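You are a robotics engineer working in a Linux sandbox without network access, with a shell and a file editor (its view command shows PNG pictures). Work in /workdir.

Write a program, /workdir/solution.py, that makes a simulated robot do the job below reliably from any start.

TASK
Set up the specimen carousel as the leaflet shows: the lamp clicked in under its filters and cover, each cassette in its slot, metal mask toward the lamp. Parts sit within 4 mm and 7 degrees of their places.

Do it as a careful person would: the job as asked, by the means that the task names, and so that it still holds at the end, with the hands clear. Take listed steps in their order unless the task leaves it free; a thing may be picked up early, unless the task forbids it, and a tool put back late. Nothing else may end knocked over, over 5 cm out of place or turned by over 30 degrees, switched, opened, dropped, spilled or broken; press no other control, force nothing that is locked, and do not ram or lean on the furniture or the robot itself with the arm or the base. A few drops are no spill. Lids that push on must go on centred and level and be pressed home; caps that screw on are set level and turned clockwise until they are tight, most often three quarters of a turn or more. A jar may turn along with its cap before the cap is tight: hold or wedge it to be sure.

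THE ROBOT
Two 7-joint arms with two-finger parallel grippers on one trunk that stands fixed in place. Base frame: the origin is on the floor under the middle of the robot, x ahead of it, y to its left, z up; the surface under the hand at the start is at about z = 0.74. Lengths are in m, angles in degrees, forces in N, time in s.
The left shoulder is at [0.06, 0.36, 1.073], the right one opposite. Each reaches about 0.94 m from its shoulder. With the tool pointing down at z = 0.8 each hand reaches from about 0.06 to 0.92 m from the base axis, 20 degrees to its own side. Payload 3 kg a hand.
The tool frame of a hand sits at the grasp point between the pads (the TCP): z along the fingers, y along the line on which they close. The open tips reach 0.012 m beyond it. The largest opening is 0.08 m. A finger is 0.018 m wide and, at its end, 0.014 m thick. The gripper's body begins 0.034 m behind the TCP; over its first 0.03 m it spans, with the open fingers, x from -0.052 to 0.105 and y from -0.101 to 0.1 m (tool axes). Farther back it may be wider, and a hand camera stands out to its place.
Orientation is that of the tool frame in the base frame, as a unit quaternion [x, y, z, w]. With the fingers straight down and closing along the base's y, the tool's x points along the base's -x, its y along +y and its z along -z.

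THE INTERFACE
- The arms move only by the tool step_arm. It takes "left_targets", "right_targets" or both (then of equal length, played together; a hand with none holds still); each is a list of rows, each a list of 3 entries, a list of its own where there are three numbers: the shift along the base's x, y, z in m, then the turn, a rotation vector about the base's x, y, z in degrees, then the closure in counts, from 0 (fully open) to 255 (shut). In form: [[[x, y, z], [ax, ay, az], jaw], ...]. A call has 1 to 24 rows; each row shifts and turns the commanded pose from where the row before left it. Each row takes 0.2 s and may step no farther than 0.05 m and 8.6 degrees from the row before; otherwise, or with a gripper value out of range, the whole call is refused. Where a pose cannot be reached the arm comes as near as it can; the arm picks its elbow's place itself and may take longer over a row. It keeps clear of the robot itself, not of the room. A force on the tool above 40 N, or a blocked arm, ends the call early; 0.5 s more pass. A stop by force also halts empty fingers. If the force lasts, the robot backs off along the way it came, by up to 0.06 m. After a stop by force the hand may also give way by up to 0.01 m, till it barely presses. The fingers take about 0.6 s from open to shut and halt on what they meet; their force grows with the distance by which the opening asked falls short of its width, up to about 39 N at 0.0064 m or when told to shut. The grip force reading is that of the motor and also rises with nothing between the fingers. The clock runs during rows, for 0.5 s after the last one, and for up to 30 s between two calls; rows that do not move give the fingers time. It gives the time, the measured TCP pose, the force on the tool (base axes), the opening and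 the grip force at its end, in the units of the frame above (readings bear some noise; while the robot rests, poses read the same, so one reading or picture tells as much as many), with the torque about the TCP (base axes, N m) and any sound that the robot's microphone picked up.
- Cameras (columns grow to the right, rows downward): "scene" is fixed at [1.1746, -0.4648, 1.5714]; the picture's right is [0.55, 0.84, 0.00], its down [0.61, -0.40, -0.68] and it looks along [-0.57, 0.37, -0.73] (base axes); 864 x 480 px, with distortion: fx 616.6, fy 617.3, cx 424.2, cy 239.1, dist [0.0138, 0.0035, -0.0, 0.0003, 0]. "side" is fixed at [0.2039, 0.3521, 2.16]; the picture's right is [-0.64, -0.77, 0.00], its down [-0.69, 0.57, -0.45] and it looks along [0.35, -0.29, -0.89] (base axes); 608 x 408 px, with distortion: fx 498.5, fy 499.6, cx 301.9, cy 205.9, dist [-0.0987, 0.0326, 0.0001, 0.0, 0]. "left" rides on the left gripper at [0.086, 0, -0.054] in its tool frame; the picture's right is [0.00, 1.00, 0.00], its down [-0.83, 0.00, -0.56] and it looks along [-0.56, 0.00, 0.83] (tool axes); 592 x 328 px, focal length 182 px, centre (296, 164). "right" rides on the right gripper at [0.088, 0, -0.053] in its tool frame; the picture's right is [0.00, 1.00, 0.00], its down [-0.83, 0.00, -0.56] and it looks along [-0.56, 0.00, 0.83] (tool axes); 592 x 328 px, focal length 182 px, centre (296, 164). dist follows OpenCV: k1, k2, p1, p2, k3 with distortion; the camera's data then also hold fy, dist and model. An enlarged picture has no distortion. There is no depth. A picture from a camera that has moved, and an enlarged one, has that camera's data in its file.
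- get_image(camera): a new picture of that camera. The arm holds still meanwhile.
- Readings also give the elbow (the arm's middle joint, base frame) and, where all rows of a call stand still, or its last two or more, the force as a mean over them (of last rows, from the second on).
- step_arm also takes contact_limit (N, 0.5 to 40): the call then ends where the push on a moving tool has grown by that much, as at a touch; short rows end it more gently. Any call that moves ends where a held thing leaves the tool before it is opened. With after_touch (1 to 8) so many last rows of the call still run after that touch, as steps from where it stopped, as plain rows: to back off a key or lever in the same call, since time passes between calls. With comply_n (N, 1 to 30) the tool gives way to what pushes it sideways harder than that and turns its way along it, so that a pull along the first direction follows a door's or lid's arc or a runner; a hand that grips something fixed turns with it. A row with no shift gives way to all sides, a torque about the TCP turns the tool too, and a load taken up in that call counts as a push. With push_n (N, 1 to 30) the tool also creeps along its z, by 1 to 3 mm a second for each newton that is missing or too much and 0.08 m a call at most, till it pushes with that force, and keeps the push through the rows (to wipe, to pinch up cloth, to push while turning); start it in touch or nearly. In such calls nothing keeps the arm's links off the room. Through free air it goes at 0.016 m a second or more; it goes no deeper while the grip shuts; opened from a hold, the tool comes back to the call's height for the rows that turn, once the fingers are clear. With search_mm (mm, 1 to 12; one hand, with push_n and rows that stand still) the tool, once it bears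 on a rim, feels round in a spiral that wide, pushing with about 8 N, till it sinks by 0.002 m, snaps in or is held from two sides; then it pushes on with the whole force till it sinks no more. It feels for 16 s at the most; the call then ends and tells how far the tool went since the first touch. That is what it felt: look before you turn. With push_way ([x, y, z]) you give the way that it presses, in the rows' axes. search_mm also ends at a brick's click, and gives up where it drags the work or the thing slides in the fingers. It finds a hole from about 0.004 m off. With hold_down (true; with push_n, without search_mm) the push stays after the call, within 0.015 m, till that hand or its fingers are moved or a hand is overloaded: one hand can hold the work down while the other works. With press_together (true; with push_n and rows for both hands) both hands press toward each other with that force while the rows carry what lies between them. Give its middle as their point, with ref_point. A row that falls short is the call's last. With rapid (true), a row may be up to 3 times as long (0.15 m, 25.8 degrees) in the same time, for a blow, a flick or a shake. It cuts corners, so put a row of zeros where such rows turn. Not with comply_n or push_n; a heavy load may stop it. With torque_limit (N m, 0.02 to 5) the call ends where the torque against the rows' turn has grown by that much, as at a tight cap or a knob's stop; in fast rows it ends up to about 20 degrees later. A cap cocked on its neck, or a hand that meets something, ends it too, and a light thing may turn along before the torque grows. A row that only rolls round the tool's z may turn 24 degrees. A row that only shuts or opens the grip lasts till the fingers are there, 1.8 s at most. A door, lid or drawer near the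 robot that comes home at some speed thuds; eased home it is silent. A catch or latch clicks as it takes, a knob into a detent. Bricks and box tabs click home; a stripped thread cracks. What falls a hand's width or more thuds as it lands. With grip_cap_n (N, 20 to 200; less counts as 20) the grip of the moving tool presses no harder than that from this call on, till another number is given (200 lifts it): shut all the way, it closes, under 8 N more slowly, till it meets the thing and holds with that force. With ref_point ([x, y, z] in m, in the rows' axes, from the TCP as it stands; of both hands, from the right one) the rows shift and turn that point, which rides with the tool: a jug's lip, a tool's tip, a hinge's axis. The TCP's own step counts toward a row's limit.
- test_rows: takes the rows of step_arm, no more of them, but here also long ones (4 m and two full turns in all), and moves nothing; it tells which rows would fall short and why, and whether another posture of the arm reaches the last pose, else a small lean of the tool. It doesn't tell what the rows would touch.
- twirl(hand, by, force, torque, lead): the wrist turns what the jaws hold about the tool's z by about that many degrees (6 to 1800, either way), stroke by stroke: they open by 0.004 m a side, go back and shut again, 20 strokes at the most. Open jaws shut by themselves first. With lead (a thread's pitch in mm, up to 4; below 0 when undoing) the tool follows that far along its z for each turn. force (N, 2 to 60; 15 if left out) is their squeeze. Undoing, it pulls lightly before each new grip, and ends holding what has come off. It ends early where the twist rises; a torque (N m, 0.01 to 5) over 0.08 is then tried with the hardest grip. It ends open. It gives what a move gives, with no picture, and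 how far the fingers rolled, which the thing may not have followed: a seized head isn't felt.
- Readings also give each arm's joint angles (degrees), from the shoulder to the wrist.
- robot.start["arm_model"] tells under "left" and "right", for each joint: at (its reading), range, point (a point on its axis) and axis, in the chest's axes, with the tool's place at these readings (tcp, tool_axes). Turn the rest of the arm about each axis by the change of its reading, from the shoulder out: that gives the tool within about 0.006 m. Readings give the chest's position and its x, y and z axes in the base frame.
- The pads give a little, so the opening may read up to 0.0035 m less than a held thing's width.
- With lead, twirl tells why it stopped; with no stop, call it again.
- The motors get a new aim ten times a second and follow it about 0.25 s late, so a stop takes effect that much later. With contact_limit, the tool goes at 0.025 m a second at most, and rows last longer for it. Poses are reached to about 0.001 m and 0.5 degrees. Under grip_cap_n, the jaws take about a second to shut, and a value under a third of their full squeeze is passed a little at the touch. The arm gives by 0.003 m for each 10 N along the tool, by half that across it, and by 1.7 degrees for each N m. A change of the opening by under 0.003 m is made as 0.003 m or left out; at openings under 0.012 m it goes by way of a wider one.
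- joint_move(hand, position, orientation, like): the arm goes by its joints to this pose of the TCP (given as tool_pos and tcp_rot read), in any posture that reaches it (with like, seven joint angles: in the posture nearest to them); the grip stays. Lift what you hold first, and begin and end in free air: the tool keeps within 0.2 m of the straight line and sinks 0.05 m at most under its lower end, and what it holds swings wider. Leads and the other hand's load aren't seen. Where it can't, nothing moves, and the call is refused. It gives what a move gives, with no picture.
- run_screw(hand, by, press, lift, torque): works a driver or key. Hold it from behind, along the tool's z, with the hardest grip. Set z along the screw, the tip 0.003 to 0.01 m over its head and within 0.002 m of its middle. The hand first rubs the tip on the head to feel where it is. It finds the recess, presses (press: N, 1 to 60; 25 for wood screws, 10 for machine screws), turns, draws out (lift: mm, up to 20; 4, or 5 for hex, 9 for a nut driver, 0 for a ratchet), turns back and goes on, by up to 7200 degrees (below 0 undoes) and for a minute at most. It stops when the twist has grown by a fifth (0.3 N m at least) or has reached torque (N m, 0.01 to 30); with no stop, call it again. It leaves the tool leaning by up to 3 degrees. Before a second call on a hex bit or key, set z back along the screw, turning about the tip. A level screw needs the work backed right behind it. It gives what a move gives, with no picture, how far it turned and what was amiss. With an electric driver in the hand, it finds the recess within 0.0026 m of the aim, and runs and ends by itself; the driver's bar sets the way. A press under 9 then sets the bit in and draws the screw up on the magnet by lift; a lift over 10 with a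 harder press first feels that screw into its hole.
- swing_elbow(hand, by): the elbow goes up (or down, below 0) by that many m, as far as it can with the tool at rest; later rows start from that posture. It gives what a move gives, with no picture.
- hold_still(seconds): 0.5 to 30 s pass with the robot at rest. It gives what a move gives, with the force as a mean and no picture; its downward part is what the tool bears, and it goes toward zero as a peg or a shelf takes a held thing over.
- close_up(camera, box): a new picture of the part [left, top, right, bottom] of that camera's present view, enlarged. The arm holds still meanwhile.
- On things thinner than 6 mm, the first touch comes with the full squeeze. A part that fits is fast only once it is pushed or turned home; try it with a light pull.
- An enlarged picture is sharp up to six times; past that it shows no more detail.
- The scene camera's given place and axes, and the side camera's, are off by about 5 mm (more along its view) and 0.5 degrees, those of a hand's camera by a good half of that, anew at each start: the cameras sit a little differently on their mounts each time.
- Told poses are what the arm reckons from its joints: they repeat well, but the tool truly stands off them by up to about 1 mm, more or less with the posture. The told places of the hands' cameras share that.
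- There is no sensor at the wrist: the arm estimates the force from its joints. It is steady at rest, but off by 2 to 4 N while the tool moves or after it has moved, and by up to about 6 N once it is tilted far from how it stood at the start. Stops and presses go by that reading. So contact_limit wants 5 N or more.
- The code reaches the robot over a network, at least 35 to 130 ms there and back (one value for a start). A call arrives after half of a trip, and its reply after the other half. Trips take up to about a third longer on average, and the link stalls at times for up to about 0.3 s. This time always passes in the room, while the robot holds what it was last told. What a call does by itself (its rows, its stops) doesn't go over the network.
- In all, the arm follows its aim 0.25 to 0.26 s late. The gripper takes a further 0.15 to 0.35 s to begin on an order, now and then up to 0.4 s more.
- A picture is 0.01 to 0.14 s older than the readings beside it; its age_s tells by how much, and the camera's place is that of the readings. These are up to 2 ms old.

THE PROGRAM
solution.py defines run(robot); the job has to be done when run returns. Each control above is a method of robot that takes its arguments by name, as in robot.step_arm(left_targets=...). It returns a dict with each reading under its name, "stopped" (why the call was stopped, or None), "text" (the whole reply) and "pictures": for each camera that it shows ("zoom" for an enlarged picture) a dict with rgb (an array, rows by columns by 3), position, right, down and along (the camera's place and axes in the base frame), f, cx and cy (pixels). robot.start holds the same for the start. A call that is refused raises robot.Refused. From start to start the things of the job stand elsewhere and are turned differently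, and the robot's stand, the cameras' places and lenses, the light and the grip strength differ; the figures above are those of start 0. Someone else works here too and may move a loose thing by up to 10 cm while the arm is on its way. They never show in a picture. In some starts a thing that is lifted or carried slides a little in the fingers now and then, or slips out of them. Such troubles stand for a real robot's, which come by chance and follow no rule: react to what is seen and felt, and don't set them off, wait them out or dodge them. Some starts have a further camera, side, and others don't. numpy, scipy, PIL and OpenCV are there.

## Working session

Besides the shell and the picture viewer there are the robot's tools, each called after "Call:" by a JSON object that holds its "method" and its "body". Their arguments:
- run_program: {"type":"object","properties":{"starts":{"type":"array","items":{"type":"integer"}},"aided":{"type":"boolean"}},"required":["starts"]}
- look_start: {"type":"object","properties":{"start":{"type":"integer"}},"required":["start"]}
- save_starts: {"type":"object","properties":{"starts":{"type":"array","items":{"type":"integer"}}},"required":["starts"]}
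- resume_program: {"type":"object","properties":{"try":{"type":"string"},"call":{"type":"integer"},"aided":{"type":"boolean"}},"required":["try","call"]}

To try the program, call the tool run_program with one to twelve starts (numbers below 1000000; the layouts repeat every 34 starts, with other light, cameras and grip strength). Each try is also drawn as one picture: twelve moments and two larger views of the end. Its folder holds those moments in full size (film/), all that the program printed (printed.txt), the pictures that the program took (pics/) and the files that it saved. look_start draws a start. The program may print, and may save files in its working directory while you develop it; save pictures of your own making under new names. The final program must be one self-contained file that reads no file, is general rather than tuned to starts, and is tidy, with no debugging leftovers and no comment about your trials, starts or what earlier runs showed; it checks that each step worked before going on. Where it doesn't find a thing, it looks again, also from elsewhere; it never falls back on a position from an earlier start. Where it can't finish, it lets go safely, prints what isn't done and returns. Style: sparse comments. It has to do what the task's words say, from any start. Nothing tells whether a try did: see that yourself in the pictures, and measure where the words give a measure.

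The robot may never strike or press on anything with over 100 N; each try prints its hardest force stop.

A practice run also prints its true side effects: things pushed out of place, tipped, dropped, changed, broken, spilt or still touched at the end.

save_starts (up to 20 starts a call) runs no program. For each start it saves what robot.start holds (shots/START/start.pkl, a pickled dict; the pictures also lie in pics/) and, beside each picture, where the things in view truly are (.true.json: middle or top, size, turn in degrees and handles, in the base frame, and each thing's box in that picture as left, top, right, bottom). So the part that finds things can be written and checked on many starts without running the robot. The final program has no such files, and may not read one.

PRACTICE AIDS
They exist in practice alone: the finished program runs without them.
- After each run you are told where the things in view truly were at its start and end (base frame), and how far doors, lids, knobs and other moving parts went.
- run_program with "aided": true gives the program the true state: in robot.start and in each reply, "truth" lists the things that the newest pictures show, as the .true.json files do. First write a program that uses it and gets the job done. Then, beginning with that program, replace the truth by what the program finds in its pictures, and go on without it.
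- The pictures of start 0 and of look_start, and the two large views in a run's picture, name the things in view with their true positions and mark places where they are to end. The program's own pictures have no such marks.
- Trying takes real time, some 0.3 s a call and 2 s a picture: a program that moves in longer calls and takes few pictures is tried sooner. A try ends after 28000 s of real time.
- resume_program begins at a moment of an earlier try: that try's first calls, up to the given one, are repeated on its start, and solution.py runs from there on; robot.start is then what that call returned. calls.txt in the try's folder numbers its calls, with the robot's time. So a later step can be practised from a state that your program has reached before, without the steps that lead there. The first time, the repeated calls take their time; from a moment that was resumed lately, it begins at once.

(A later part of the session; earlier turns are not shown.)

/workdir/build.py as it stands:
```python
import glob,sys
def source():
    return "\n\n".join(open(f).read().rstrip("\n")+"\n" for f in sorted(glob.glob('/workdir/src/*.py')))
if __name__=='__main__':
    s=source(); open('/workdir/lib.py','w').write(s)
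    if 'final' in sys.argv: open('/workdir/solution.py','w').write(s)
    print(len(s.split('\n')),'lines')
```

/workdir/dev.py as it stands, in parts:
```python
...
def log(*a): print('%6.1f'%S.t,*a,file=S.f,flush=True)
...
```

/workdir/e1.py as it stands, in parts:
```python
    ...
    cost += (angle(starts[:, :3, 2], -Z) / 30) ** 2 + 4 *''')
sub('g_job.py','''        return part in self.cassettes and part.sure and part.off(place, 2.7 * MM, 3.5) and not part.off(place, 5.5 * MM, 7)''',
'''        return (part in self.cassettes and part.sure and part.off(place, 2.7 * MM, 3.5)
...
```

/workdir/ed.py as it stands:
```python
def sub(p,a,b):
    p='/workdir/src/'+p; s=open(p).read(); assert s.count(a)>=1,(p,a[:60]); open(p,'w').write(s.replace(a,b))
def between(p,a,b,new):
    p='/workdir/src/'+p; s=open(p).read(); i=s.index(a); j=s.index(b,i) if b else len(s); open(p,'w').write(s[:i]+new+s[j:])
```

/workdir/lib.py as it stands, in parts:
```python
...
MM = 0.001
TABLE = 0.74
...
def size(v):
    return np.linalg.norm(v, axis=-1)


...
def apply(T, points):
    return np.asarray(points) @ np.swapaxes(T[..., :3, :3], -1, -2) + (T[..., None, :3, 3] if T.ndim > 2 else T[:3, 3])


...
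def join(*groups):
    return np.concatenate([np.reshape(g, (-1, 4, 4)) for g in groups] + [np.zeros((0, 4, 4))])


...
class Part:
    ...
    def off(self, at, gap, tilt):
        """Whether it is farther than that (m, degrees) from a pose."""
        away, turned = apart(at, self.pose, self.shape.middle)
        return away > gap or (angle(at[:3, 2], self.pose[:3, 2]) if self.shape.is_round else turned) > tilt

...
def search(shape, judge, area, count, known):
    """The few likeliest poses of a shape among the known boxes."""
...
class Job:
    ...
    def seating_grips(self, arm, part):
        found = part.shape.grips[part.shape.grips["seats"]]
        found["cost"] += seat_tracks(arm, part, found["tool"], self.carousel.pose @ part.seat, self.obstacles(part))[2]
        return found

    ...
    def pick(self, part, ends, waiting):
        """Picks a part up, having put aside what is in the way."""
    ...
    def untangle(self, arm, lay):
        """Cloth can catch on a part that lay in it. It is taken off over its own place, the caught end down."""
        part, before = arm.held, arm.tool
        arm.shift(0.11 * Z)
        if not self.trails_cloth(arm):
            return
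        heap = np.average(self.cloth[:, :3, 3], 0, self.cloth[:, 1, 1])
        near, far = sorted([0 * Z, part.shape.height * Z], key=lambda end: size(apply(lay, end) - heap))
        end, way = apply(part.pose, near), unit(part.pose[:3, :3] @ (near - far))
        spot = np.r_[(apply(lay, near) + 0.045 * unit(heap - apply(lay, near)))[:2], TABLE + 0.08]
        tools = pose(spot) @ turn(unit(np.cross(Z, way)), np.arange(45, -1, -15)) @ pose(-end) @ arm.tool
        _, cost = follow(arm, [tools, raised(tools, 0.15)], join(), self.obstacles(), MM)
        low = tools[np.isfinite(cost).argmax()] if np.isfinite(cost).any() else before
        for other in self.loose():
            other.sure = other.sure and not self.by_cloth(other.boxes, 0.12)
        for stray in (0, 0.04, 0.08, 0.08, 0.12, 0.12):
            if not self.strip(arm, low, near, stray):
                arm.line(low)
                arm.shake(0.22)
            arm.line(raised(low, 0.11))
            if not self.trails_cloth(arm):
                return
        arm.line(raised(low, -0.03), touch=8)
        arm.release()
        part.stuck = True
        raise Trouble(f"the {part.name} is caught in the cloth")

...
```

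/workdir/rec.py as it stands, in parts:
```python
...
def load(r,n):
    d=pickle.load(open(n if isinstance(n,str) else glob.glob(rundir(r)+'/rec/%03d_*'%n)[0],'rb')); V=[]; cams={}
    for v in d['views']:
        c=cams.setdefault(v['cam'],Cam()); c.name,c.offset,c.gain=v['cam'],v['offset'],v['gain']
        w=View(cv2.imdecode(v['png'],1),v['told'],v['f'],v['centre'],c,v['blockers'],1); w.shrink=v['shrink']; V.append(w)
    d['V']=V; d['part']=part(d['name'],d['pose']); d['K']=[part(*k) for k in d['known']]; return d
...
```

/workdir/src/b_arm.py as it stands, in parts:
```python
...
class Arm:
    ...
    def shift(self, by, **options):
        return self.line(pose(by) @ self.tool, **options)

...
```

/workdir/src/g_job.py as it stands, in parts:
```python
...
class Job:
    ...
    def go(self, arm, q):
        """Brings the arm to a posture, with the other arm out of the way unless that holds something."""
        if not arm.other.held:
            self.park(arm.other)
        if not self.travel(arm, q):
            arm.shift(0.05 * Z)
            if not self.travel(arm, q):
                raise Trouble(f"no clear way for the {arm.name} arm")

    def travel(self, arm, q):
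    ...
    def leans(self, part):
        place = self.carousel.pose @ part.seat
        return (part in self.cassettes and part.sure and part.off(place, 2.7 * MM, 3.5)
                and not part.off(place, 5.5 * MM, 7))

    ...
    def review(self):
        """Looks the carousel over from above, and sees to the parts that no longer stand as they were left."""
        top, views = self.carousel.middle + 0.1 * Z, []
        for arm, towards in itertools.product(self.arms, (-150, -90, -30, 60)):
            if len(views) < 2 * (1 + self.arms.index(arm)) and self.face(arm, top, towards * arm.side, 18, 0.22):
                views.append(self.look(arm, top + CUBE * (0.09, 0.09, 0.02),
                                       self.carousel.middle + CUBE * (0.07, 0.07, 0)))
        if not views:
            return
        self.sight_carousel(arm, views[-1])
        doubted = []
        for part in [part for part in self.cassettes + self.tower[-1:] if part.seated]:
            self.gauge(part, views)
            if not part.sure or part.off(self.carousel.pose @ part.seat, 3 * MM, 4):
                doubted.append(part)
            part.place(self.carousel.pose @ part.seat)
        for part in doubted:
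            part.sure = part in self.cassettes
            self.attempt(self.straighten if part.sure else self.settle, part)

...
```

```bash
cd /workdir && python3 - <<'E'
import glob,pickle,numpy as np
for f in sorted(glob.glob('runs/044_start143/rec/[0-9]*.pkl'))[100:]:
    d=pickle.load(open(f,'rb'))
    for t in d['truth']:
        if 'shirt' in t['name']: print(f.split('/')[-1][:-4],t['centre'],t['own_corners'],t['neck'],t['top_z'])
E
ls runs/044_start143/rec | grep -E "^1[1-4]" | tr '\n' ' '; grep -n "teal" runs/044_start143/log.txt | cut -c1-150 | head -30
```

```text
102_sight_blue [0.679, -0.396, 0.771] [[0.69, -0.428, 0.749], [0.697, -0.402, 0.741], [0.764, -0.337, 0.741], [0.579, -0.423, 0.742]] [0.661, -0.352, 0.742] 0.84
103_sight_blue [0.679, -0.396, 0.771] [[0.69, -0.428, 0.749], [0.697, -0.402, 0.741], [0.764, -0.337, 0.741], [0.579, -0.423, 0.742]] [0.661, -0.352, 0.742] 0.84
104_sight_load_blue [0.679, -0.396, 0.77] [[0.69, -0.428, 0.749], [0.697, -0.402, 0.741], [0.764, -0.337, 0.741], [0.579, -0.423, 0.742]] [0.662, -0.352, 0.742] 0.84
107_sight_yellow [0.679, -0.396, 0.77] [[0.69, -0.428, 0.749], [0.697, -0.402, 0.741], [0.764, -0.337, 0.741], [0.579, -0.423, 0.742]] [0.662, -0.352, 0.742] 0.84
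108_sight_yellow [0.679, -0.396, 0.77] [[0.69, -0.428, 0.749], [0.697, -0.402, 0.741], [0.764, -0.337, 0.741], [0.579, -0.423, 0.742]] [0.662, -0.352, 0.742] 0.84
109_sight_load_yellow [0.655, -0.388, 0.762] [[0.705, -0.425, 0.742], [0.706, -0.377, 0.741], [0.632, -0.339, 0.791], [0.538, -0.413, 0.741]] [0.604, -0.287, 0.741] 0.807
117_stock_carousel [0.655, -0.388, 0.762] [[0.705, -0.425, 0.742], [0.706, -0.377, 0.741], [0.632, -0.339, 0.791], [0.538, -0.413, 0.741]] [0.604, -0.287, 0.741] 0.807
118_sight_teal [0.655, -0.388, 0.762] [[0.705, -0.425, 0.742], [0.706, -0.377, 0.741], [0.632, -0.339, 0.791], [0.538, -0.413, 0.741]] [0.604, -0.287, 0.741] 0.807
119_sight_teal [0.654, -0.388, 0.762] [[0.705, -0.425, 0.742], [0.706, -0.377, 0.741], [0.629, -0.335, 0.789], [0.538, -0.413, 0.741]] [0.604, -0.287, 0.741] 0.808
120_stock_carousel [0.654, -0.387, 0.76] [[0.705, -0.425, 0.742], [0.706, -0.377, 0.741], [0.619, -0.324, 0.782], [0.538, -0.413, 0.741]] [0.607, -0.286, 0.741] 0.8
121_sight_teal [0.654, -0.387, 0.76] [[0.705, -0.425, 0.742], [0.706, -0.377, 0.741], [0.619, -0.324, 0.782], [0.538, -0.413, 0.741]] [0.607, -0.286, 0.741] 0.8
122_sight_teal [0.654, -0.387, 0.76] [[0.705, -0.425, 0.742], [0.706, -0.377, 0.741], [0.619, -0.324, 0.782], [0.538, -0.413, 0.741]] [0.607, -0.286, 0.741] 0.8
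123_stock_carousel [0.653, -0.387, 0.76] [[0.705, -0.425, 0.742], [0.706, -0.377, 0.741], [0.618, -0.323, 0.782], [0.538, -0.413, 0.741]] [0.607, -0.286, 0.741] 0.8
124_sight_teal [0.653, -0.387, 0.76] [[0.705, -0.425, 0.742], [0.706, -0.377, 0.741], [0.618, -0.323, 0.782], [0.538, -0.413, 0.741]] [0.607, -0.286, 0.741] 0.8
125_sight_teal [0.653, -0.387, 0.76] [[0.705, -0.425, 0.742], [0.706, -0.377, 0.741], [0.618, -0.323, 0.782], [0.538, -0.413, 0.741]] [0.607, -0.286, 0.741] 0.8
126_sight_load_teal [0.652, -0.387, 0.76] [[0.705, -0.425, 0.742], [0.706, -0.377, 0.741], [0.617, -0.322, 0.782], [0.538, -0.413, 0.741]] [0.607, -0.286, 0.741] 0.801
134_sight_pink [0.652, -0.387, 0.76] [[0.705, -0.425, 0.742], [0.706, -0.377, 0.741], [0.617, -0.322, 0.782], [0.538, -0.413, 0.741]] [0.607, -0.286, 0.741] 0.801
135_recheck_rack [0.652, -0.387, 0.76] [[0.705, -0.425, 0.742], [0.706, -0.377, 0.741], [0.617, -0.322, 0.782], [0.538, -0.413, 0.741]] [0.607, -0.286, 0.741] 0.801
136_recheck_pink [0.652, -0.387, 0.76] [[0.705, -0.425, 0.742], [0.706, -0.377, 0.741], [0.617, -0.322, 0.782], [0.538, -0.413, 0.741]] [0.607, -0.286, 0.741] 0.801
137_stock_carousel [0.652, -0.387, 0.76] [[0.705, -0.425, 0.742], [0.706, -0.377, 0.741], [0.617, -0.322, 0.782], [0.538, -0.413, 0.741]] [0.607, -0.286, 0.741] 0.801
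138_sight_pink [0.652, -0.387, 0.76] [[0.705, -0.425, 0.742], [0.706, -0.377, 0.741], [0.617, -0.322, 0.782], [0.538, -0.413, 0.741]] [0.607, -0.286, 0.741] 0.801
139_sight_pink [0.652, -0.387, 0.76] [[0.705, -0.425, 0.742], [0.706, -0.377, 0.741], [0.617, -0.322, 0.782], [0.538, -0.413, 0.741]] [0.607, -0.286, 0.741] 0.801
140_sight_load_pink [0.652, -0.387, 0.76] [[0.705, -0.425, 0.742], [0.706, -0.377, 0.741], [0.617, -0.322, 0.782], [0.538, -0.413, 0.741]] [0.607, -0.286, 0.741] 0.801
110_sight_load_yellow.pkl 111_sight_load_yellow.pkl 112_sight_load_yellow.pkl 113_sight_load_yellow.pkl 114_sight_load_yellow.pkl 115_sight_load_yellow.pkl 116_gauge_yellow.pkl 117_stock_carousel.pkl 118_sight_teal.pkl 119_sight_teal.pkl 120_stock_carousel.pkl 121_sight_teal.pkl 122_sight_teal.pkl 123_stock_carousel.pkl 124_sight_teal.pkl 125_sight_teal.pkl 126_sight_load_teal.pkl 127_sight_load_teal.pkl 128_sight_load_teal.pkl 129_sight_load_teal.pkl 130_sight_load_teal.pkl 131_sight_load_teal.pkl 132_sight_load_teal.pkl 133_gauge_teal.pkl 134_sight_pink.pkl 135_recheck_rack.pkl 136_recheck_pink.pkl 137_stock_carousel.pkl 138_sight_pink.pkl 139_sight_pink.pkl 140_sight_load_pink.pkl 141_sight_load_pink.pkl 142_sight_load_pink.pkl 143_sight_load_pink.pkl 144_sight_load_pink.pkl 145_sight_load_pink.pkl 146_sight_load_pink.pkl 147_gauge_pink.pkl 148_sight_pink.pkl 149_gauge_pink.pkl 237: 901.0 MOVE #751 teal cassette []
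239: 919.4     look_for teal cassette off 2 mm 2 deg roll -10 err [-0.4  0.1 -0.7] tilt 96.5/96 yaw -0.3 rack [ 635.9 -159.9  750.3]
240: 928.2   118 sight teal s0.55 q0.51/0.51 n187 moved 0.8 1.2 err [-0.1  0.3  0.1] tilt 95.5/96 yaw -0.2 
241: 928.2   close_on #791 right teal cassette cost 5.0 w 38 open 50 tip [ 3.5  0.  41. ] z [10.  0. -0.]
242: 958.3   119 sight teal s0.64 q0.51/0.48 n374 moved 0.2 0.3 err [-0.1  0.4 -0.1] tilt 95.4/96 yaw -0.2 
244: 966.9 !! the fingers have cloth along with the teal cassette
245: 970.6 MOVE #798 teal cassette []
247: 989.9     look_for teal cassette off 4 mm 2 deg roll -11 err [-0.1  0.3 -0.6] tilt 96.8/96 yaw 0.4 rack [ 635.5 -159.   750.4]
248: 998.3   121 sight teal s0.62 q0.59/0.59 n181 moved 0.8 0.9 err [-0.   0.2  0.2] tilt 95.9/96 yaw 0.4 
249: 998.3   close_on #840 right teal cassette cost 5.8 w 38 open 49 tip [ 3.4  0.  68.9] z [9.7 0.  2.6]
250:1017.9   122 sight teal s0.74 q0.60/0.57 n368 moved 0.1 0.3 err [0.1 0.2 0.3] tilt 95.6/96 yaw 0.4 
253:1027.4 !! the fingers have cloth along with the teal cassette
254:1031.1 MOVE #849 teal cassette []
256:1056.1     look_for teal cassette off 5 mm 5 deg roll -15 err [-0.8  0.4 -0.7] tilt 96.7/96 yaw 0.3 rack [ 634.9 -158.5  750.4]
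257:1067.6   124 sight teal s0.62 q0.56/0.56 n192 moved 1.0 1.0 err [-0.5  0.5  0.3] tilt 97.3/96 yaw 0.3 
258:1067.6   close_on #894 right teal cassette cost 4.0 w 38 open 48 tip [ 6.7  1.2 86. ] z [ 9.8  1.7 -0. ]
259:1072.8   125 sight teal s0.72 q0.57/0.53 n367 moved 0.2 1.0 err [-0.5  0.6  0.4] tilt 96.8/96 yaw 0.3 
263:1087.3   126 sight_load teal s0.72 q0.49/0.49 n172 moved 1.0 1.6 err [-0.5  0.4  0. ] tilt 97.7/98 yaw 0.1 
264:1103.0   127 sight_load teal s0.70 q0.42/0.51 n356 moved 0.5 0.5 err [0.4 0.1 0.2] tilt 66.0/66 yaw -0.4 
265:1104.3   128 sight_load teal s0.72 q0.48/0.49 n359 moved 0.7 0.1 err [ 0.5  0.6 -0.3] tilt 66.0/66 yaw -0.3 
267:1110.6   129 sight_load teal s0.82 q0.47/0.48 n355 moved 0.5 0.5 err [ 0.7 -0.5 -0.5] tilt 65.8/66 yaw -0.6 
269:1117.7   130 sight_load teal s0.49 q0.44/0.44 n168 moved 0.6 0.5 err [0.5 0.1 0.3] tilt 0.9/1 yaw 0.4 
271:1123.3   131 sight_load teal s0.49 q0.48/0.48 n169 moved 0.1 0.1 err [0.1 0.3 0.3] tilt 0.7/1 yaw -0.2 
273:1124.4   132 sight_load teal s0.49 q0.46/0.46 n168 moved 0.3 0.3 err [0.  0.3 0.3] tilt 1.0/1 yaw 0.1 
277:1133.2   133 gauge teal s0.52 q0.49/0.49 n202 moved 0.4 0.4 err [0.1 0.4 0.1] tilt 0.3/0 yaw 0.1 
333:1303.3   166 gauge teal s0.69 q0.35/0.43 n726 moved 0.3 0.7 err [-0.5  0.2  0.1] tilt 0.2/0 yaw -0.7 
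```

```bash
cd /workdir && cat > t_cloth.py <<'E'
import sys,glob,pickle,numpy as np
np.set_printoptions(linewidth=200)
for r in sorted(sum([glob.glob('runs/'+a) for a in sys.argv[1:]],[])):
    T=[]
    for f in sorted(glob.glob(r+'/rec/[0-9]*.pkl')):
        T+=[t for t in pickle.load(open(f,'rb'))['truth'] if 'shirt' in t['name']]
    if not T: continue
    pts=lambda t:np.array([t['centre']]+t['own_corners']+[t['neck']])
    d=(pts(T[-1])-pts(T[0]))*1e3
    if np.abs(d).max()>8: print(r[5:],'centre',d[0].round(),'own',np.linalg.norm(d[1:5],axis=1).round(),'neck',d[5].round(),'open',T[-1]['lies_open'])
E
python3 t_cloth.py '02[5-9]*' '03*' '04*'; grep -n "def stripping_track" -A32 src/f_plan.py; grep -n "def shake" -A8 src/b_arm.py
```

```text
031_start36 centre [-172. -253.  -10.] own [297. 433.  76. 463.] neck [-141. -205.    0.] open 0.25
031_start41 centre [-5. -8. -5.] own [ 8.  1. 27.  5.] neck [ 8. 33.  1.] open 0.22
032_start2 centre [-3. -1.  6.] own [ 7.  2. 65. 14.] neck [-22. -52.  13.] open 0.19
033_start41 centre [-29.  11.  -3.] own [  3.   0. 140.   3.] neck [22. 54.  1.] open 0.23
040_start109 centre [-233.  228.  -12.] own [207. 185. 423. 357.] neck [-248.  282.    0.] open 0.39
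040_start115 centre [-22.   4.  -3.] own [ 2.  1. 79.  9.] neck [-35.   4.   2.] open 0.23
042_start109 centre [-12.  11.  -8.] own [16. 15. 86. 42.] neck [-56.  52.  -1.] open 0.26
044_start143 centre [-27.   9. -11.] own [ 17.  27. 153.  42.] neck [-54.  66.  -1.] open 0.27
205:def stripping_track(arm, low, end, stray, fixed):
206-    """How the other hand gets at what hangs from an end of a held part: this tool's pose, straying only so far from
207-    over the given one, its pull from there, the other tool's pose, and the posture before that; or None."""
208-    helper, towards = arm.other, azimuth(low[:3, 3] - arm.other.chain.points[1])
209-    swing, slope, roll, drop = np.array(list(itertools.product(
210-        range(-30, 31, 10), (-15, 0, 15, 30), (0, 180), (0.035, 0.05, 0.065)))).T
211-    axes = turn(Z, towards + swing) @ turn(Y, slope - 90) @ FROM_ABOVE @ turn(Z, roll) @ pose(0.012 * Z)
212-    pull = 0.12 * unit((low @ arm.grip)[:3, :3] @ (arm.held.shape.middle - end) + 0.02 * Z)
213-    for nearer, up in itertools.product(np.arange(0, stray + MM, 0.04), (0.06, 0.1, 0.14, 0.17)):
214-        hang = pose(up * Z - nearer * heading(towards)) @ low
215-        q, reached = arm.chain.solve(pose(np.outer((0, 0.5, 1), pull)) @ hang, arm.q)
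216-        tools = pose(apply(hang @ arm.grip, end) - drop[:, None] * Z) @ axes
217-        postures, cost = follow(helper, [tools, backed(tools, 0.1)], hand_boxes(FULL_OPENING),
218-                                join(fixed, arm.boxes(q)), 6 * MM)
219-        cost += 50 * drop + (np.abs(slope) + np.abs(swing)) / 30 + travel(helper, postures[:, -1])
220-        for k in np.argsort(cost)[:3 * reached.all()]:
221-            if np.isfinite(cost[k]) and helper.route(postures[k, -1], join(fixed, arm.boxes(q[:1]))) is not None:
222-                return hang, pull, tools[k], postures[k, -1]
223-    return None
224-
225-
226-def resting_track(arm, spots, fixed):
227-    """Where a held part can be put down: the tool's pose there and the postures from there up; or None."""
228-    shape = arm.held.shape
229-    tools = join(turn(Z, np.arange(0, 360, 30))[:, None] @ shape.laid @ inverse(arm.grip))
230-    tools = tools[angle(tools[:, :3, 2], -Z) < 50]
231-    hand = hand_boxes(arm.width + 9 * MM)
232-    for some in np.array_split(spots, len(spots) // 6 + 1):
233-        at = join(pose(some)[:, None] @ tools)
234-        if not len(at):
235-            break
236-        at = raised(at, np.maximum(0, TABLE - apply(at, apply(hand[:6], CUBE).reshape(-1, 3))[..., 2].min(1))[:, None])
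237-        postures, cost = follow(arm, [raised(at, 4 * MM), raised(at, BACK)], hand, fixed, 3 * MM)
233:    def shake(self, stroke):
234-        count = int(np.ceil(stroke / 0.149))
235-        rows = [[[0, 0, way * stroke / count], [0, 0, 0], self.jaw] for way in [1] * count + [-1] * count]
236-        self.check(self.play(rows * (12 // count), rapid=True))
237-
238-    def swing_to(self, q):
239-        """Goes to a posture by the joints, in short legs, as a long joint move may take a way of its own."""
240-        for posture in np.linspace(self.q, q, int(np.abs(q - self.q).max() / np.radians(80)) + 2)[1:]:
241-            self.leg(posture)
```

```bash
cd /workdir && python3 - <<'E'
from ed import *
sub('g_job.py','for stray in (0, 0.04, 0.08, 0.08, 0.12, 0.12):','for stray in (0.08, 0.08, 0.08, 0.12, 0.12, 0.12):')
E
python3 build.py; cat > xt.py <<'E'
# cloth experiment: pick the part, report how the cloth moved
import sys; sys.path.insert(0,'/workdir')
import dev,lib
from lib import *
def shirt(robot,tag,ref=[]):
    for c in ('side','scene','right','left'):
        try: r=robot.get_image(camera=c)
        except robot.Refused: continue
        t=[t for t in r.get('truth',[]) if 'shirt' in t['name']]
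        if t:
            t=t[0]; p=np.array([t['centre']]+t['own_corners']+[t['neck']])
            if not ref: ref.append(p)
            d=(p-ref[0])*1e3; s='%s centre %s own %s neck %s'%(tag,d[0].round(),size(d[1:5]).round(),d[5].round()); dev.log(s); return s
def make(name):
    def f(j,robot):
        part=next(p for p in j.parts if p.name.startswith(name))
        s0=Job.strip
        def strip(j,*a):
            shirt(robot,'before strip'); r=s0(j,*a); shirt(robot,'after strip %s'%r); return r
        Job.strip=strip
        t0=lib.stripping_track
        def track(arm,low,end,*a):
            r=t0(arm,low,end,*a)
            if r: dev.log('  hang end',apply(r[0]@arm.grip,end)*1e3,'pull',r[1]*1e3,'pinch',r[2][:3,3]*1e3)
            return r
        lib.stripping_track=track
        u0=Job.untangle
        def untangle(j,arm,lay):
            dev.log('  ends',apply(lay,np.outer([0,0.112],Z))*1e3); shirt(robot,'lifted'); return u0(j,arm,lay)
        Job.untangle=untangle
        c0=Job.close_on
        def close_on(j,*a): shirt(robot,'close'); return c0(j,*a)
        Job.close_on=close_on
        j.pick(part,{arm:j.seating_grips(arm,part) for arm in j.arms},[])
        print(shirt(robot,'end'))
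    return f
E
cat > solution.py <<'E'
import sys; sys.path.insert(0,'/workdir')
import dev,xt
def run(robot): dev.run(robot,state=('044_start143',651),job=xt.make('yellow'))
E
```

```text
2356 lines
```

Call:
{"method": "resume_program", "body": {"try": "044_start143", "call": 651, "aided": true}}

```text
start 143: the program ran to its end; ended at 838 s after 61 calls; force stops 0; side effects: lc yellow is still touched; picture: runs/045_start143/film.png
truly, at the start (base frame, m): specimen carousel middle [0.638, 0.089, 0.769], turned 12.0 degrees; panel cassette middle [0.772, -0.121, 0.759], turned 71.0 degrees; swatch cassette middle [0.776, -0.187, 0.754], turned 32.0 degrees; swatch cassette middle [0.562, -0.103, 0.764], turned -173.0 degrees; swatch cassette middle [0.662, -0.278, 0.757], turned 1.0 degrees; swatch cassette middle [0.59, -0.206, 0.751], turned -160.0 degrees; swatch cassette middle [0.483, -0.137, 0.752], turned 119.0 degrees; swatch cassette middle [0.669, -0.241, 0.76], turned -9.0 degrees; swatch cassette middle [0.643, -0.124, 0.757], turned -84.0 degrees; swatch cassette middle [0.538, -0.294, 0.754], turned -46.0 degrees; narrow filter middle [0.669, 0.345, 0.792], turned -111.0 degrees; wide filter middle [0.535, 0.386, 0.801], turned -87.0 degrees; lamp cover middle [0.716, 0.265, 0.759], turned 38.0 degrees; xenon lamp middle [0.639, 0.392, 0.791], turned -87.0 degrees; parts tray middle [0.635, -0.16, 0.75], turned -90.0 degrees; teal t-shirt middle [0.679, -0.396, 0.771], its own corners (two of the hem, then the upper outer ends) [[0.69, -0.428, 0.749], [0.697, -0.402, 0.741], [0.764, -0.337, 0.741], [0.579, -0.423, 0.742]], the middle of its top edge [0.661, -0.352, 0.742], 22% lying open
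truly, at the end (base frame, m): specimen carousel middle [0.638, 0.089, 0.769], turned 12.0 degrees; panel cassette middle [0.677, 0.026, 0.83], turned -148.0 degrees; swatch cassette middle [0.71, 0.067, 0.83], turned -108.0 degrees; swatch cassette middle [0.708, 0.119, 0.83], turned -68.0 degrees; swatch cassette middle [0.672, -0.338, 0.97], turned -1.0 degrees; swatch cassette middle [0.623, 0.165, 0.83], turned 11.0 degrees; swatch cassette middle [0.578, 0.137, 0.83], turned 52.0 degrees; swatch cassette middle [0.42, 0.03, 0.746], turned 0.0 degrees; swatch cassette middle [0.644, -0.123, 0.756], turned -85.0 degrees; swatch cassette middle [0.54, -0.296, 0.753], turned -48.0 degrees; narrow filter middle [0.638, 0.09, 0.829], turned -125.0 degrees; wide filter middle [0.638, 0.09, 0.831], turned -87.0 degrees; lamp cover middle [0.638, 0.09, 0.893], turned 10.0 degrees; xenon lamp middle [0.638, 0.09, 0.83], turned -111.0 degrees; teal t-shirt middle [0.647, -0.387, 0.768], its own corners (two of the hem, then the upper outer ends) [[0.691, -0.428, 0.746], [0.697, -0.403, 0.741], [0.661, -0.319, 0.768], [0.578, -0.423, 0.741]], the middle of its top edge [0.665, -0.287, 0.746], 24% lying open; parts tray middle [0.635, -0.159, 0.75], turned -90.0 degrees
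```

```bash
cd /workdir; grep -vE "sight|recheck" $(ls -d runs/0[4-9]*| tail -1)/log.txt | cut -c1-170
```

```text
 743.6 MOVE #0 blue cassette ['yellow cassette']
 755.9 close centre [0. 0. 0.] own [0. 0. 0. 0.] neck [0. 0. 0.]
 755.9   close_on #6 right blue cassette cost 1.7 w 38 open 45 tip [ 7.  0. 23.] z [10.  0. -0.]
 764.5     grasp right 37.2/37.5 True
 776.9   put_down True
 782.0 close centre [ 0.  0. -1.] own [0. 0. 0. 0.] neck [0. 0. 0.]
 782.0   close_on #28 right yellow cassette cost 0.7 w 38 open 49 tip [ 6.8  0.  51.8] z [9.7 0.  2.6]
 792.1     grasp right 37.7/37.5 True
 792.1     way_out [0. 0. 3.] [12.   0.2  0. ]
 797.1   ends [[ 661.2 -223.2  756.7]
 [ 662.8 -335.2  757.3]]
 797.1 lifted centre [-1. -2.  6.] own [ 3.  1. 47.  1.] neck [-5.  6.  0.]
 801.3     trails_cloth True
 801.3 before strip centre [-2.  1. 30.] own [  2.   0. 131.   0.] neck [ 5. 55. 61.]
 801.3   hang end [ 619.4 -318.9  960. ] pull [-0.5 67.2 99.4] pinch [ 621.8 -330.7  910. ]
 832.3 after strip True centre [-32.   9.  -3.] own [  3.   1. 108.   1.] neck [ 4. 65.  4.]
 837.1     trails_cloth False
 837.1 end centre [-32.   9.  -3.] own [  3.   1. 108.   1.] neck [ 4. 65.  4.]
 837.1 !! end centre [-32.   9.  -3.] own [  3.   1. 108.   1.] neck [ 4. 65.  4.]
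```

```bash
cd /workdir && python3 - <<'E'
import glob,re,numpy as np
rows=[]
for f in sorted(glob.glob('runs/03[1-9]*/log.txt')+glob.glob('runs/04*/log.txt')):
    seq={}
    for l in open(f):
        m=re.search(r'gauge (\w+) s\S+ q(\S+)/\S+ n(\d+) moved (\S+) (\S+) err .*tilt (\S+)/(\d+) yaw',l)
        if m: seq.setdefault(m[1],[]).append((float(m[4]),float(m[5]),int(m[7]),int(m[3])))
    for k,v in seq.items(): rows.append((f[5:-8],k,v))
print(len(rows))
first=np.array([r[2][0][:3] for r in rows]); print('first true tilt',np.bincount(np.minimum(first[:,2],6).astype(int)))
ok=first[first[:,2]<=1]; print('upright measured: mm',np.percentile(ok[:,0],[50,90,99,100]),'deg',np.percentile(ok[:,1],[50,90,99,100]))
rev=np.array([x[:3] for r in rows for x in r[2] if x[3]>400 and x[2]<=1]); print('review upright: mm',np.percentile(rev[:,0],[50,90,99,100]),'deg',np.percentile(rev[:,1],[50,90,99,100]))
for r in rows:
    if max(x[2] for x in r[2])>=3: print(r[0],r[1],' > '.join('%.1f/%.1f(%d)%s'%(x[0],x[1],x[2],'R' if x[3]>400 else '') for x in r[2]))
E
sed -n 173,180p src/f_plan.py
```

```text
343
first true tilt [286   0  12  22  23]
upright measured: mm [0.5 0.7 1.  1.1] deg [0.3 0.5 0.7 0.7]
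review upright: mm [0.5 0.9 1.1 1.3] deg [0.4 0.7 0.9 1.2]
031_start30 green 1.9/2.6(3) > 3.8/3.6(4)R > 3.2/4.2(4) > 0.6/0.3(0)
031_start30 yellow 2.9/4.1(4) > 0.6/0.1(0) > 3.6/4.2(4)R > 3.6/4.4(4) > 0.6/0.3(0)
031_start30 pink 2.7/3.3(3) > 0.3/0.3(0) > 0.4/0.7(0)R
031_start30 blue 3.8/3.4(4) > 2.3/2.1(2) > 2.7/2.1(2)R
031_start36 green 3.6/2.7(3) > 0.4/0.5(0) > 0.6/0.6(0)R
031_start40 purple 2.9/2.9(3) > 0.5/0.4(0) > 0.8/0.2(0)R
031_start40 teal 3.5/3.9(4) > 0.2/0.4(0) > 0.4/0.4(0)R
031_start41 purple 2.8/2.2(3) > 3.3/3.4(3)R > 3.8/2.2(3)
031_start41 blue 3.0/3.6(4) > 0.6/0.3(0) > 1.2/0.6(0)R
031_start42 green 3.0/3.1(3) > 0.4/0.2(0) > 0.1/0.5(0)R
031_start42 purple 3.0/2.7(3) > 3.9/3.5(4) > 0.3/0.4(0) > 0.6/0.2(0)R
031_start48 pink 3.0/3.9(4) > 0.6/0.3(0) > 0.3/0.3(0)R
031_start51 orange 2.5/2.0(3) > 2.2/2.6(3)R
031_start55 pink 2.8/4.1(4) > 0.6/0.3(0) > 0.9/0.4(0)R
031_start55 blue 3.4/4.2(4) > 0.6/0.5(0) > 0.6/0.5(0)R
031_start65 teal 3.5/3.4(4) > 0.4/0.5(0) > 0.6/0.4(0)R
040_start113 orange 2.7/3.1(3) > 2.5/3.0(3)R
040_start115 pink 2.5/4.2(4) > 0.7/0.2(0) > 0.7/0.6(0)R
040_start118 teal 1.6/2.8(3) > 2.6/3.6(3)R
040_start118 pink 3.6/3.4(4) > 0.8/0.2(0) > 0.5/0.2(0)R
040_start122 pink 3.5/3.2(3) > 0.7/0.1(0) > 0.6/0.1(0)R
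040_start124 teal 3.4/4.1(4) > 0.5/0.4(0) > 0.7/0.4(0)R > 0.7/0.6(0)R
040_start124 blue 3.6/4.0(4) > 0.5/0.5(0) > 0.9/0.3(0)R > 0.9/0.3(0)R
040_start126 blue 3.3/4.0(4) > 1.7/2.1(2) > 2.1/1.9(2)R
040_start129 black 2.8/2.5(3) > 2.4/2.7(3)R
040_start129 orange 2.9/2.8(3) > 2.0/2.6(2) > 2.0/2.1(2)
040_start130 green 3.1/2.1(3) > 0.3/0.5(0) > 0.4/0.2(0)R
040_start130 teal 3.3/3.2(4) > 0.2/0.4(0) > 0.4/0.3(0)R
040_start135 yellow 4.0/3.9(4) > 0.2/0.3(0) > 0.3/0.6(0)R
040_start135 teal 2.4/2.1(3) > 2.2/2.5(3)R
042_start109 teal 4.0/3.4(4) > 0.9/0.5(0) > 0.7/0.7(0)R
044_start142 black 3.9/3.8(4) > 0.7/0.3(0) > 0.9/0.3(0)R
044_start142 blue 2.4/2.4(3) > 2.6/2.4(3)R
044_start143 pink 3.5/3.3(4) > 0.2/0.3(0) > 0.4/0.2(0)R
044_start144 black 3.6/2.5(3) > 2.3/2.7(3)R
044_start144 teal 1.7/3.2(3) > 2.6/2.8(3)R
044_start144 pink 2.4/3.2(3) > 2.5/3.1(3)R
044_start148 red 3.1/3.3(3) > 0.3/0.6(0) > 0.5/0.6(0)R
044_start148 black 3.3/4.1(4) > 0.4/0.2(0) > 0.4/0.6(0)R
044_start148 yellow 2.8/2.2(3) > 0.5/0.4(0) > 0.6/0.6(0)R
044_start148 teal 2.7/3.7(4) > 0.5/0.2(0) > 0.6/0.6(0)R
044_start155 orange 2.6/2.4(3) > 2.7/2.9(3)R
044_start155 teal 3.3/4.2(4) > 0.2/0.3(0) > 0.3/0.4(0)R
044_start166 yellow 2.9/3.9(4) > 3.2/3.2(4) > 0.4/0.3(0) > 0.8/0.2(0)R
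044_start168 green 3.9/3.8(4) > 2.9/3.4(3) > 0.4/0.2(0) > 0.4/0.6(0)R
    if not part.shape.is_round:
        cost += 3 * (tools[:, :3, 0] @ place[:3, 0] > 0)
    cost = (cost + 0.3 * travel(arm, postures[:, -1])).reshape(len(holds), len(turns))
    best = cost.argmin(1)
    return turns[best], postures[np.arange(len(holds)) * len(turns) + best], cost.min(1)


def meeting(giver, takes, fixed):
```

```bash
cd /workdir && python3 - <<'E'
from ed import *
sub('g_job.py','part.off(place, 2.7 * MM, 3.5)','part.off(place, 2.2 * MM, 2.4)')
sub('g_job.py','if not part.sure or part.off(self.carousel.pose @ part.seat, 3 * MM, 4):','if not part.sure or self.leans(part) or part.off(self.carousel.pose @ part.seat, 3 * MM, 4):')
sub('g_job.py','''        if not self.travel(arm, q):
            arm.shift(0.05 * Z)
''','''        if not self.travel(arm, q):
            arm.shift(Z * np.clip(TABLE + 0.4 - arm.tool[2, 3], 0, 0.05))
''')
E
python3 build.py; grep -n "def shift" -A4 src/b_arm.py; grep -n "def line" -A22 src/b_arm.py; for s in 155 154; do grep -B6 -A6 "cover isn't" runs/044_start$s/log.txt | cut -c1-150; done
```

```text
2356 lines
230:    def shift(self, by, **options):
231-        return self.line(pose(by) @ self.tool, **options)
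232-
233-    def shake(self, stroke):
234-        count = int(np.ceil(stroke / 0.149))
217:    def line(self, goal, step=0.03, touch=None, must=None):
218-        """Moves the tool straight to a pose. With touch (N) it ends at a contact, which is no Trouble unless it must
219-        get there."""
220-        for _ in range(2):
221-            shift, swing = (goal - self.tool)[:3, 3], untwist(goal @ inverse(self.tool))[3:]
222-            share = np.linspace(0, 1, int(max(size(shift) / step, np.degrees(size(swing)) / 7)) + 2)[:, None]
223-            tools = pose(self.tool[:3, 3] + share * shift, spin(share * swing) @ self.tool[:3, :3])
224-            reply = self.through(tools, **({"contact_limit": touch} if touch else {}))
225-            if touch or reply["stopped"] or not differ(goal, self.tool, 3 * MM, 2):
226-                break
227-        self.check(reply, goal if must or not touch else None)
228-        return reply
229-
230-    def shift(self, by, **options):
231-        return self.line(pose(by) @ self.tool, **options)
232-
233-    def shake(self, stroke):
234-        count = int(np.ceil(stroke / 0.149))
235-        rows = [[[0, 0, way * stroke / count], [0, 0, 0], self.jaw] for way in [1] * count + [-1] * count]
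236-        self.check(self.play(rows * (12 // count), rapid=True))
237-
238-    def swing_to(self, q):
239-        """Goes to a posture by the joints, in short legs, as a long joint move may take a way of its own."""
 188.2     pressed, to go [ 0.2  0.2 -0.1]
 191.8   22 gauge wide s0.27 q0.50/0.50 n263 moved 0.8 0.1 err [ 0.5  0.4 -0.2] tilt 0.1/0 
 191.8 MOVE #169 cover []
 196.0   23 sight cover s0.85 q0.66/0.66 n91 moved 0.4 1.2 err [ 0.7 -0.3 -1. ] tilt 0.5/0 
 196.0   close_on #174 left cover cost 0.0 w 22 open 34 tip [ 0.   0.  16.5] z [  0.   0. -10.]
 199.2   24 sight cover s0.40 q0.35/0.00 n183 moved 0.0 0.0 err [ 52.7 -23.3  -1. ] tilt 0.5/0 UNSURE
 199.2 !! the cover isn't where it was
 202.0 MOVE #177 cover []
 228.6 stock  cloth 21
 228.6     look_for cover off 57 mm 0 deg roll -0 err [ 0.1 -0.4 -1.1] tilt 0.5/0 rack [ 635.6 -262.9  750.1]
 232.5   26 sight cover s0.84 q0.67/0.67 n91 moved 0.5 0.5 err [-0.2 -0.1 -0.9] tilt 0.2/0 
 232.5   close_on #219 left cover cost 0.0 w 22 open 34 tip [ 0.   0.  16.5] z [  0.   0. -10.]
 235.6   27 sight cover s0.87 q0.64/0.53 n184 moved 0.4 0.4 err [-0.5 -0.3 -1.1] tilt 0.3/0 
 277.1     pressed, to go [ 0.7 -0.6  0.5]
 280.7   32 gauge wide s0.33 q0.53/0.53 n263 moved 1.2 0.0 err [ 0.2 -0.2  0.6] tilt 0.0/0 
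 280.7 MOVE #253 cover []
 285.3   33 sight cover s0.83 q0.70/0.70 n91 moved 0.9 1.2 err [ 0.7 -0.9 -1.1] tilt 1.1/0 
 285.3   close_on #257 left cover cost 0.0 w 22 open 34 tip [ 0.   0.  16.5] z [  0.   0. -10.]
 288.6   34 sight cover s0.39 q0.37/0.00 n187 moved 0.0 0.0 err [70.7 22.1 -1.1] tilt 1.1/0 UNSURE
 288.6 !! the cover isn't where it was
 291.4 MOVE #260 cover []
 309.0   35 recheck purple s0.46 q0.35/0.35 n190 moved 3.5 6.8 err [ 1.5 -3.   1.5] tilt 91.3/90 yaw 0.4 
 309.0 stock  cloth 19
 309.0     look_for cover off 74 mm 1 deg roll 0 err [ 0.2  0.3 -0.5] tilt 0.3/0 rack [ 636.1 -111.2  750.2]
 313.8   37 sight cover s0.84 q0.62/0.62 n91 moved 0.8 0.2 err [-0.1  0.3  0.2] tilt 0.1/0 
 313.8   close_on #298 left cover cost 0.0 w 22 open 34 tip [ 0.   0.  16.5] z [  0.   0. -10.]
```

```bash
cd /workdir; cat xp3.py; grep -n "def rack_shape" -A16 src/c_shapes.py; grep -n "def cassette_shape" -A14 src/c_shapes.py; ls -d runs/*start31 runs/*start65 runs/*start99
```

```text
import dev
from dev import *
from xc import snap
def job(j,robot):
    y=next(p for p in j.cassettes if p.name.startswith('black'))
    def lift(j,arm):
        part=y
        pts=apply(j.rack.pose,np.array(list(itertools.product(np.arange(-105,106,10),np.arange(-112,113,10),[5])))*MM)
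        pts=pts[clearance(pose(pts+2*MM*Z)[:,None]@box(11,11,(0,10)),j.rack.boxes,MM)>0]
        pts=pts[np.argsort(size(pts-(part.middle+j.rack.middle)/2))]
        path=pose(np.array([[0,0,0],[-0.05,0,0.01]]))@arm.tool
        print('pin',j.pin(arm.other,pts,path),arm.other.tool[:3,3]*1e3); snap(j,robot,arm,'pinned')
        way=-part.pose[:3,2]; axis=np.cross(way,Z)
        for k in range(7):
            ref=apply(part.pose,0.058*Z)-arm.tool[:3,3]
            rows=[[[0,0,0],(s*axis).tolist(),arm.jaw] for s in [4,4,-4,-4]*6]
            r=arm.play(rows,push_n=17,push_way=way.tolist(),ref_point=ref.tolist())
            b=[t['centre'] for t in S.truth if 'panel' in t['name']]
            snap(j,robot,arm,'w%d'%k) if k in(1,3,6) else robot.get_image(camera='left')
            print(k,arm.tool[:3,3]*1e3,arm.opening,r['stopped'],np.array(r['left_ft_force']),np.array(r['right_ft_force']),[t['centre'] for t in S.truth if 'panel' in t['name'] or 'tray' in t['name'] and t['centre'][1]<0])
            if r['stopped'] or arm.tool[0,3]<0.515: break
        arm.release(); arm.other.line(raised(arm.other.tool,0.02)); raise Enough
    Job.lift_out=lift
    j.move(y)
273:def rack_shape():
274-    solids = [block("blue", 120, 130, (0, 8), spacing=6)]
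275-    solids += [block("blue", 19, 6.5, (19, 20)).moved(T) for T in RACK_SLOTS]
276-    sides = [[(x, y) for y in range(-110, 111, 44)] for x in (-114, 114)]
277-    sides += [[(x, y) for x in range(-100, 101, 40)] for y in (-124, 124)]
278-    groups = [[spots("blue", 0 * X, x, y, 5) for side in sides for x, y in side]]
279-    groups += [[spots("metal", 0 * X, x * 1.11, y * 1.1, 3) for x, y in side] for side in sides]
280-    shape = Shape(solids, groups, [(1, 0, 0, 0, 10, 10)], 20)
281-    rims = [turn(Z, a) @ box(x, (y - 3, y), (0, 9)) for a, x, y in ((0, 120, 130), (90, 130, 120), (180, 120, 130),
282-                                                                    (270, 130, 120))]
283-    shape.boxes = join(box(120, 130, (0, 5)), *rims, *[T @ box(19, 6.6, (5, 20)) for T in RACK_SLOTS])
284-    shape.painted, shape.underlay = [], 1 + len(rims)
285-    return shape
286-
287-
288-def leaflet_shape():
289-    board = pose((0, -96.5 * MM, 0)) @ turn(X, 60)
168:def cassette_shape(colour):
169-    solids = [block("metal", 2.8, 15.5, (0.5, 19.2)), block("metal", 2.8, 18.75, (19.2, 97.7)),
170-              block(colour, (2.8, 3.3), 16.9, (22, 96.5)), block(colour, (-3.3, -2.8), 16.9, (22, 96.5)),
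171-              block("metal", (2.8, 5.25), 18.75, (48.2, 71.6)), block(colour, 5.45, 12.8, (96.5, 112))]
172-    back, front = -X, X
173-    faces = [[spots(colour, back, -3.3, (-13, 13), z), spots(colour, front, 3.3, (-13, 13), z)]
174-             for z in ((25, 34, 43), (75, 83, 92))]
175-    faces += [[spots(colour, back, -3.3, (-10, 10), (52, 68)), spots("metal", front, 5.3, (-10, 10), (52, 68))]]
176-    groups = faces + [[spots("metal", back, -2.8, y, (25, 47, 69, 92)), spots("metal", front, 2.8, y, (26, 42, 75, 92)),
177-                       spots("metal", np.sign(y) * Y, 0, y, (25, 47, 69, 92))] for y in (-18, 18)]
178-    groups += [[spots(colour, 0 * X, 0, (-9, 9), (100, 109))],
179-               [spots("metal", back, -2.8, (-11, 11), (3, 18)), spots("metal", front, 2.8, (-11, 11), (3, 18))]]
180-    tab = [[spots(colour, Z, (-3, 3), (-10, 0, 10), 112)], [spots("metal", Z, 0, (-16.5, 16.5), 97.7)]]
181-    if colour != "blue":
182-        groups += [[spots("no " + colour, side, 3.3 * side[0], y, z) for side in (back, front)
runs/023_start31
runs/024_start31
runs/026_start31
runs/027_start31
runs/028_start31
runs/029_start31
runs/030_start31
runs/031_start65ls: cannot access 'runs/*start99': No such file or directory
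```

```bash
cd /workdir && cat > solution.py <<'E'
import sys; sys.path.insert(0,'/workdir')
import dev
def run(robot): dev.run(robot,cap=14)
E
```

```text
(no output)
```

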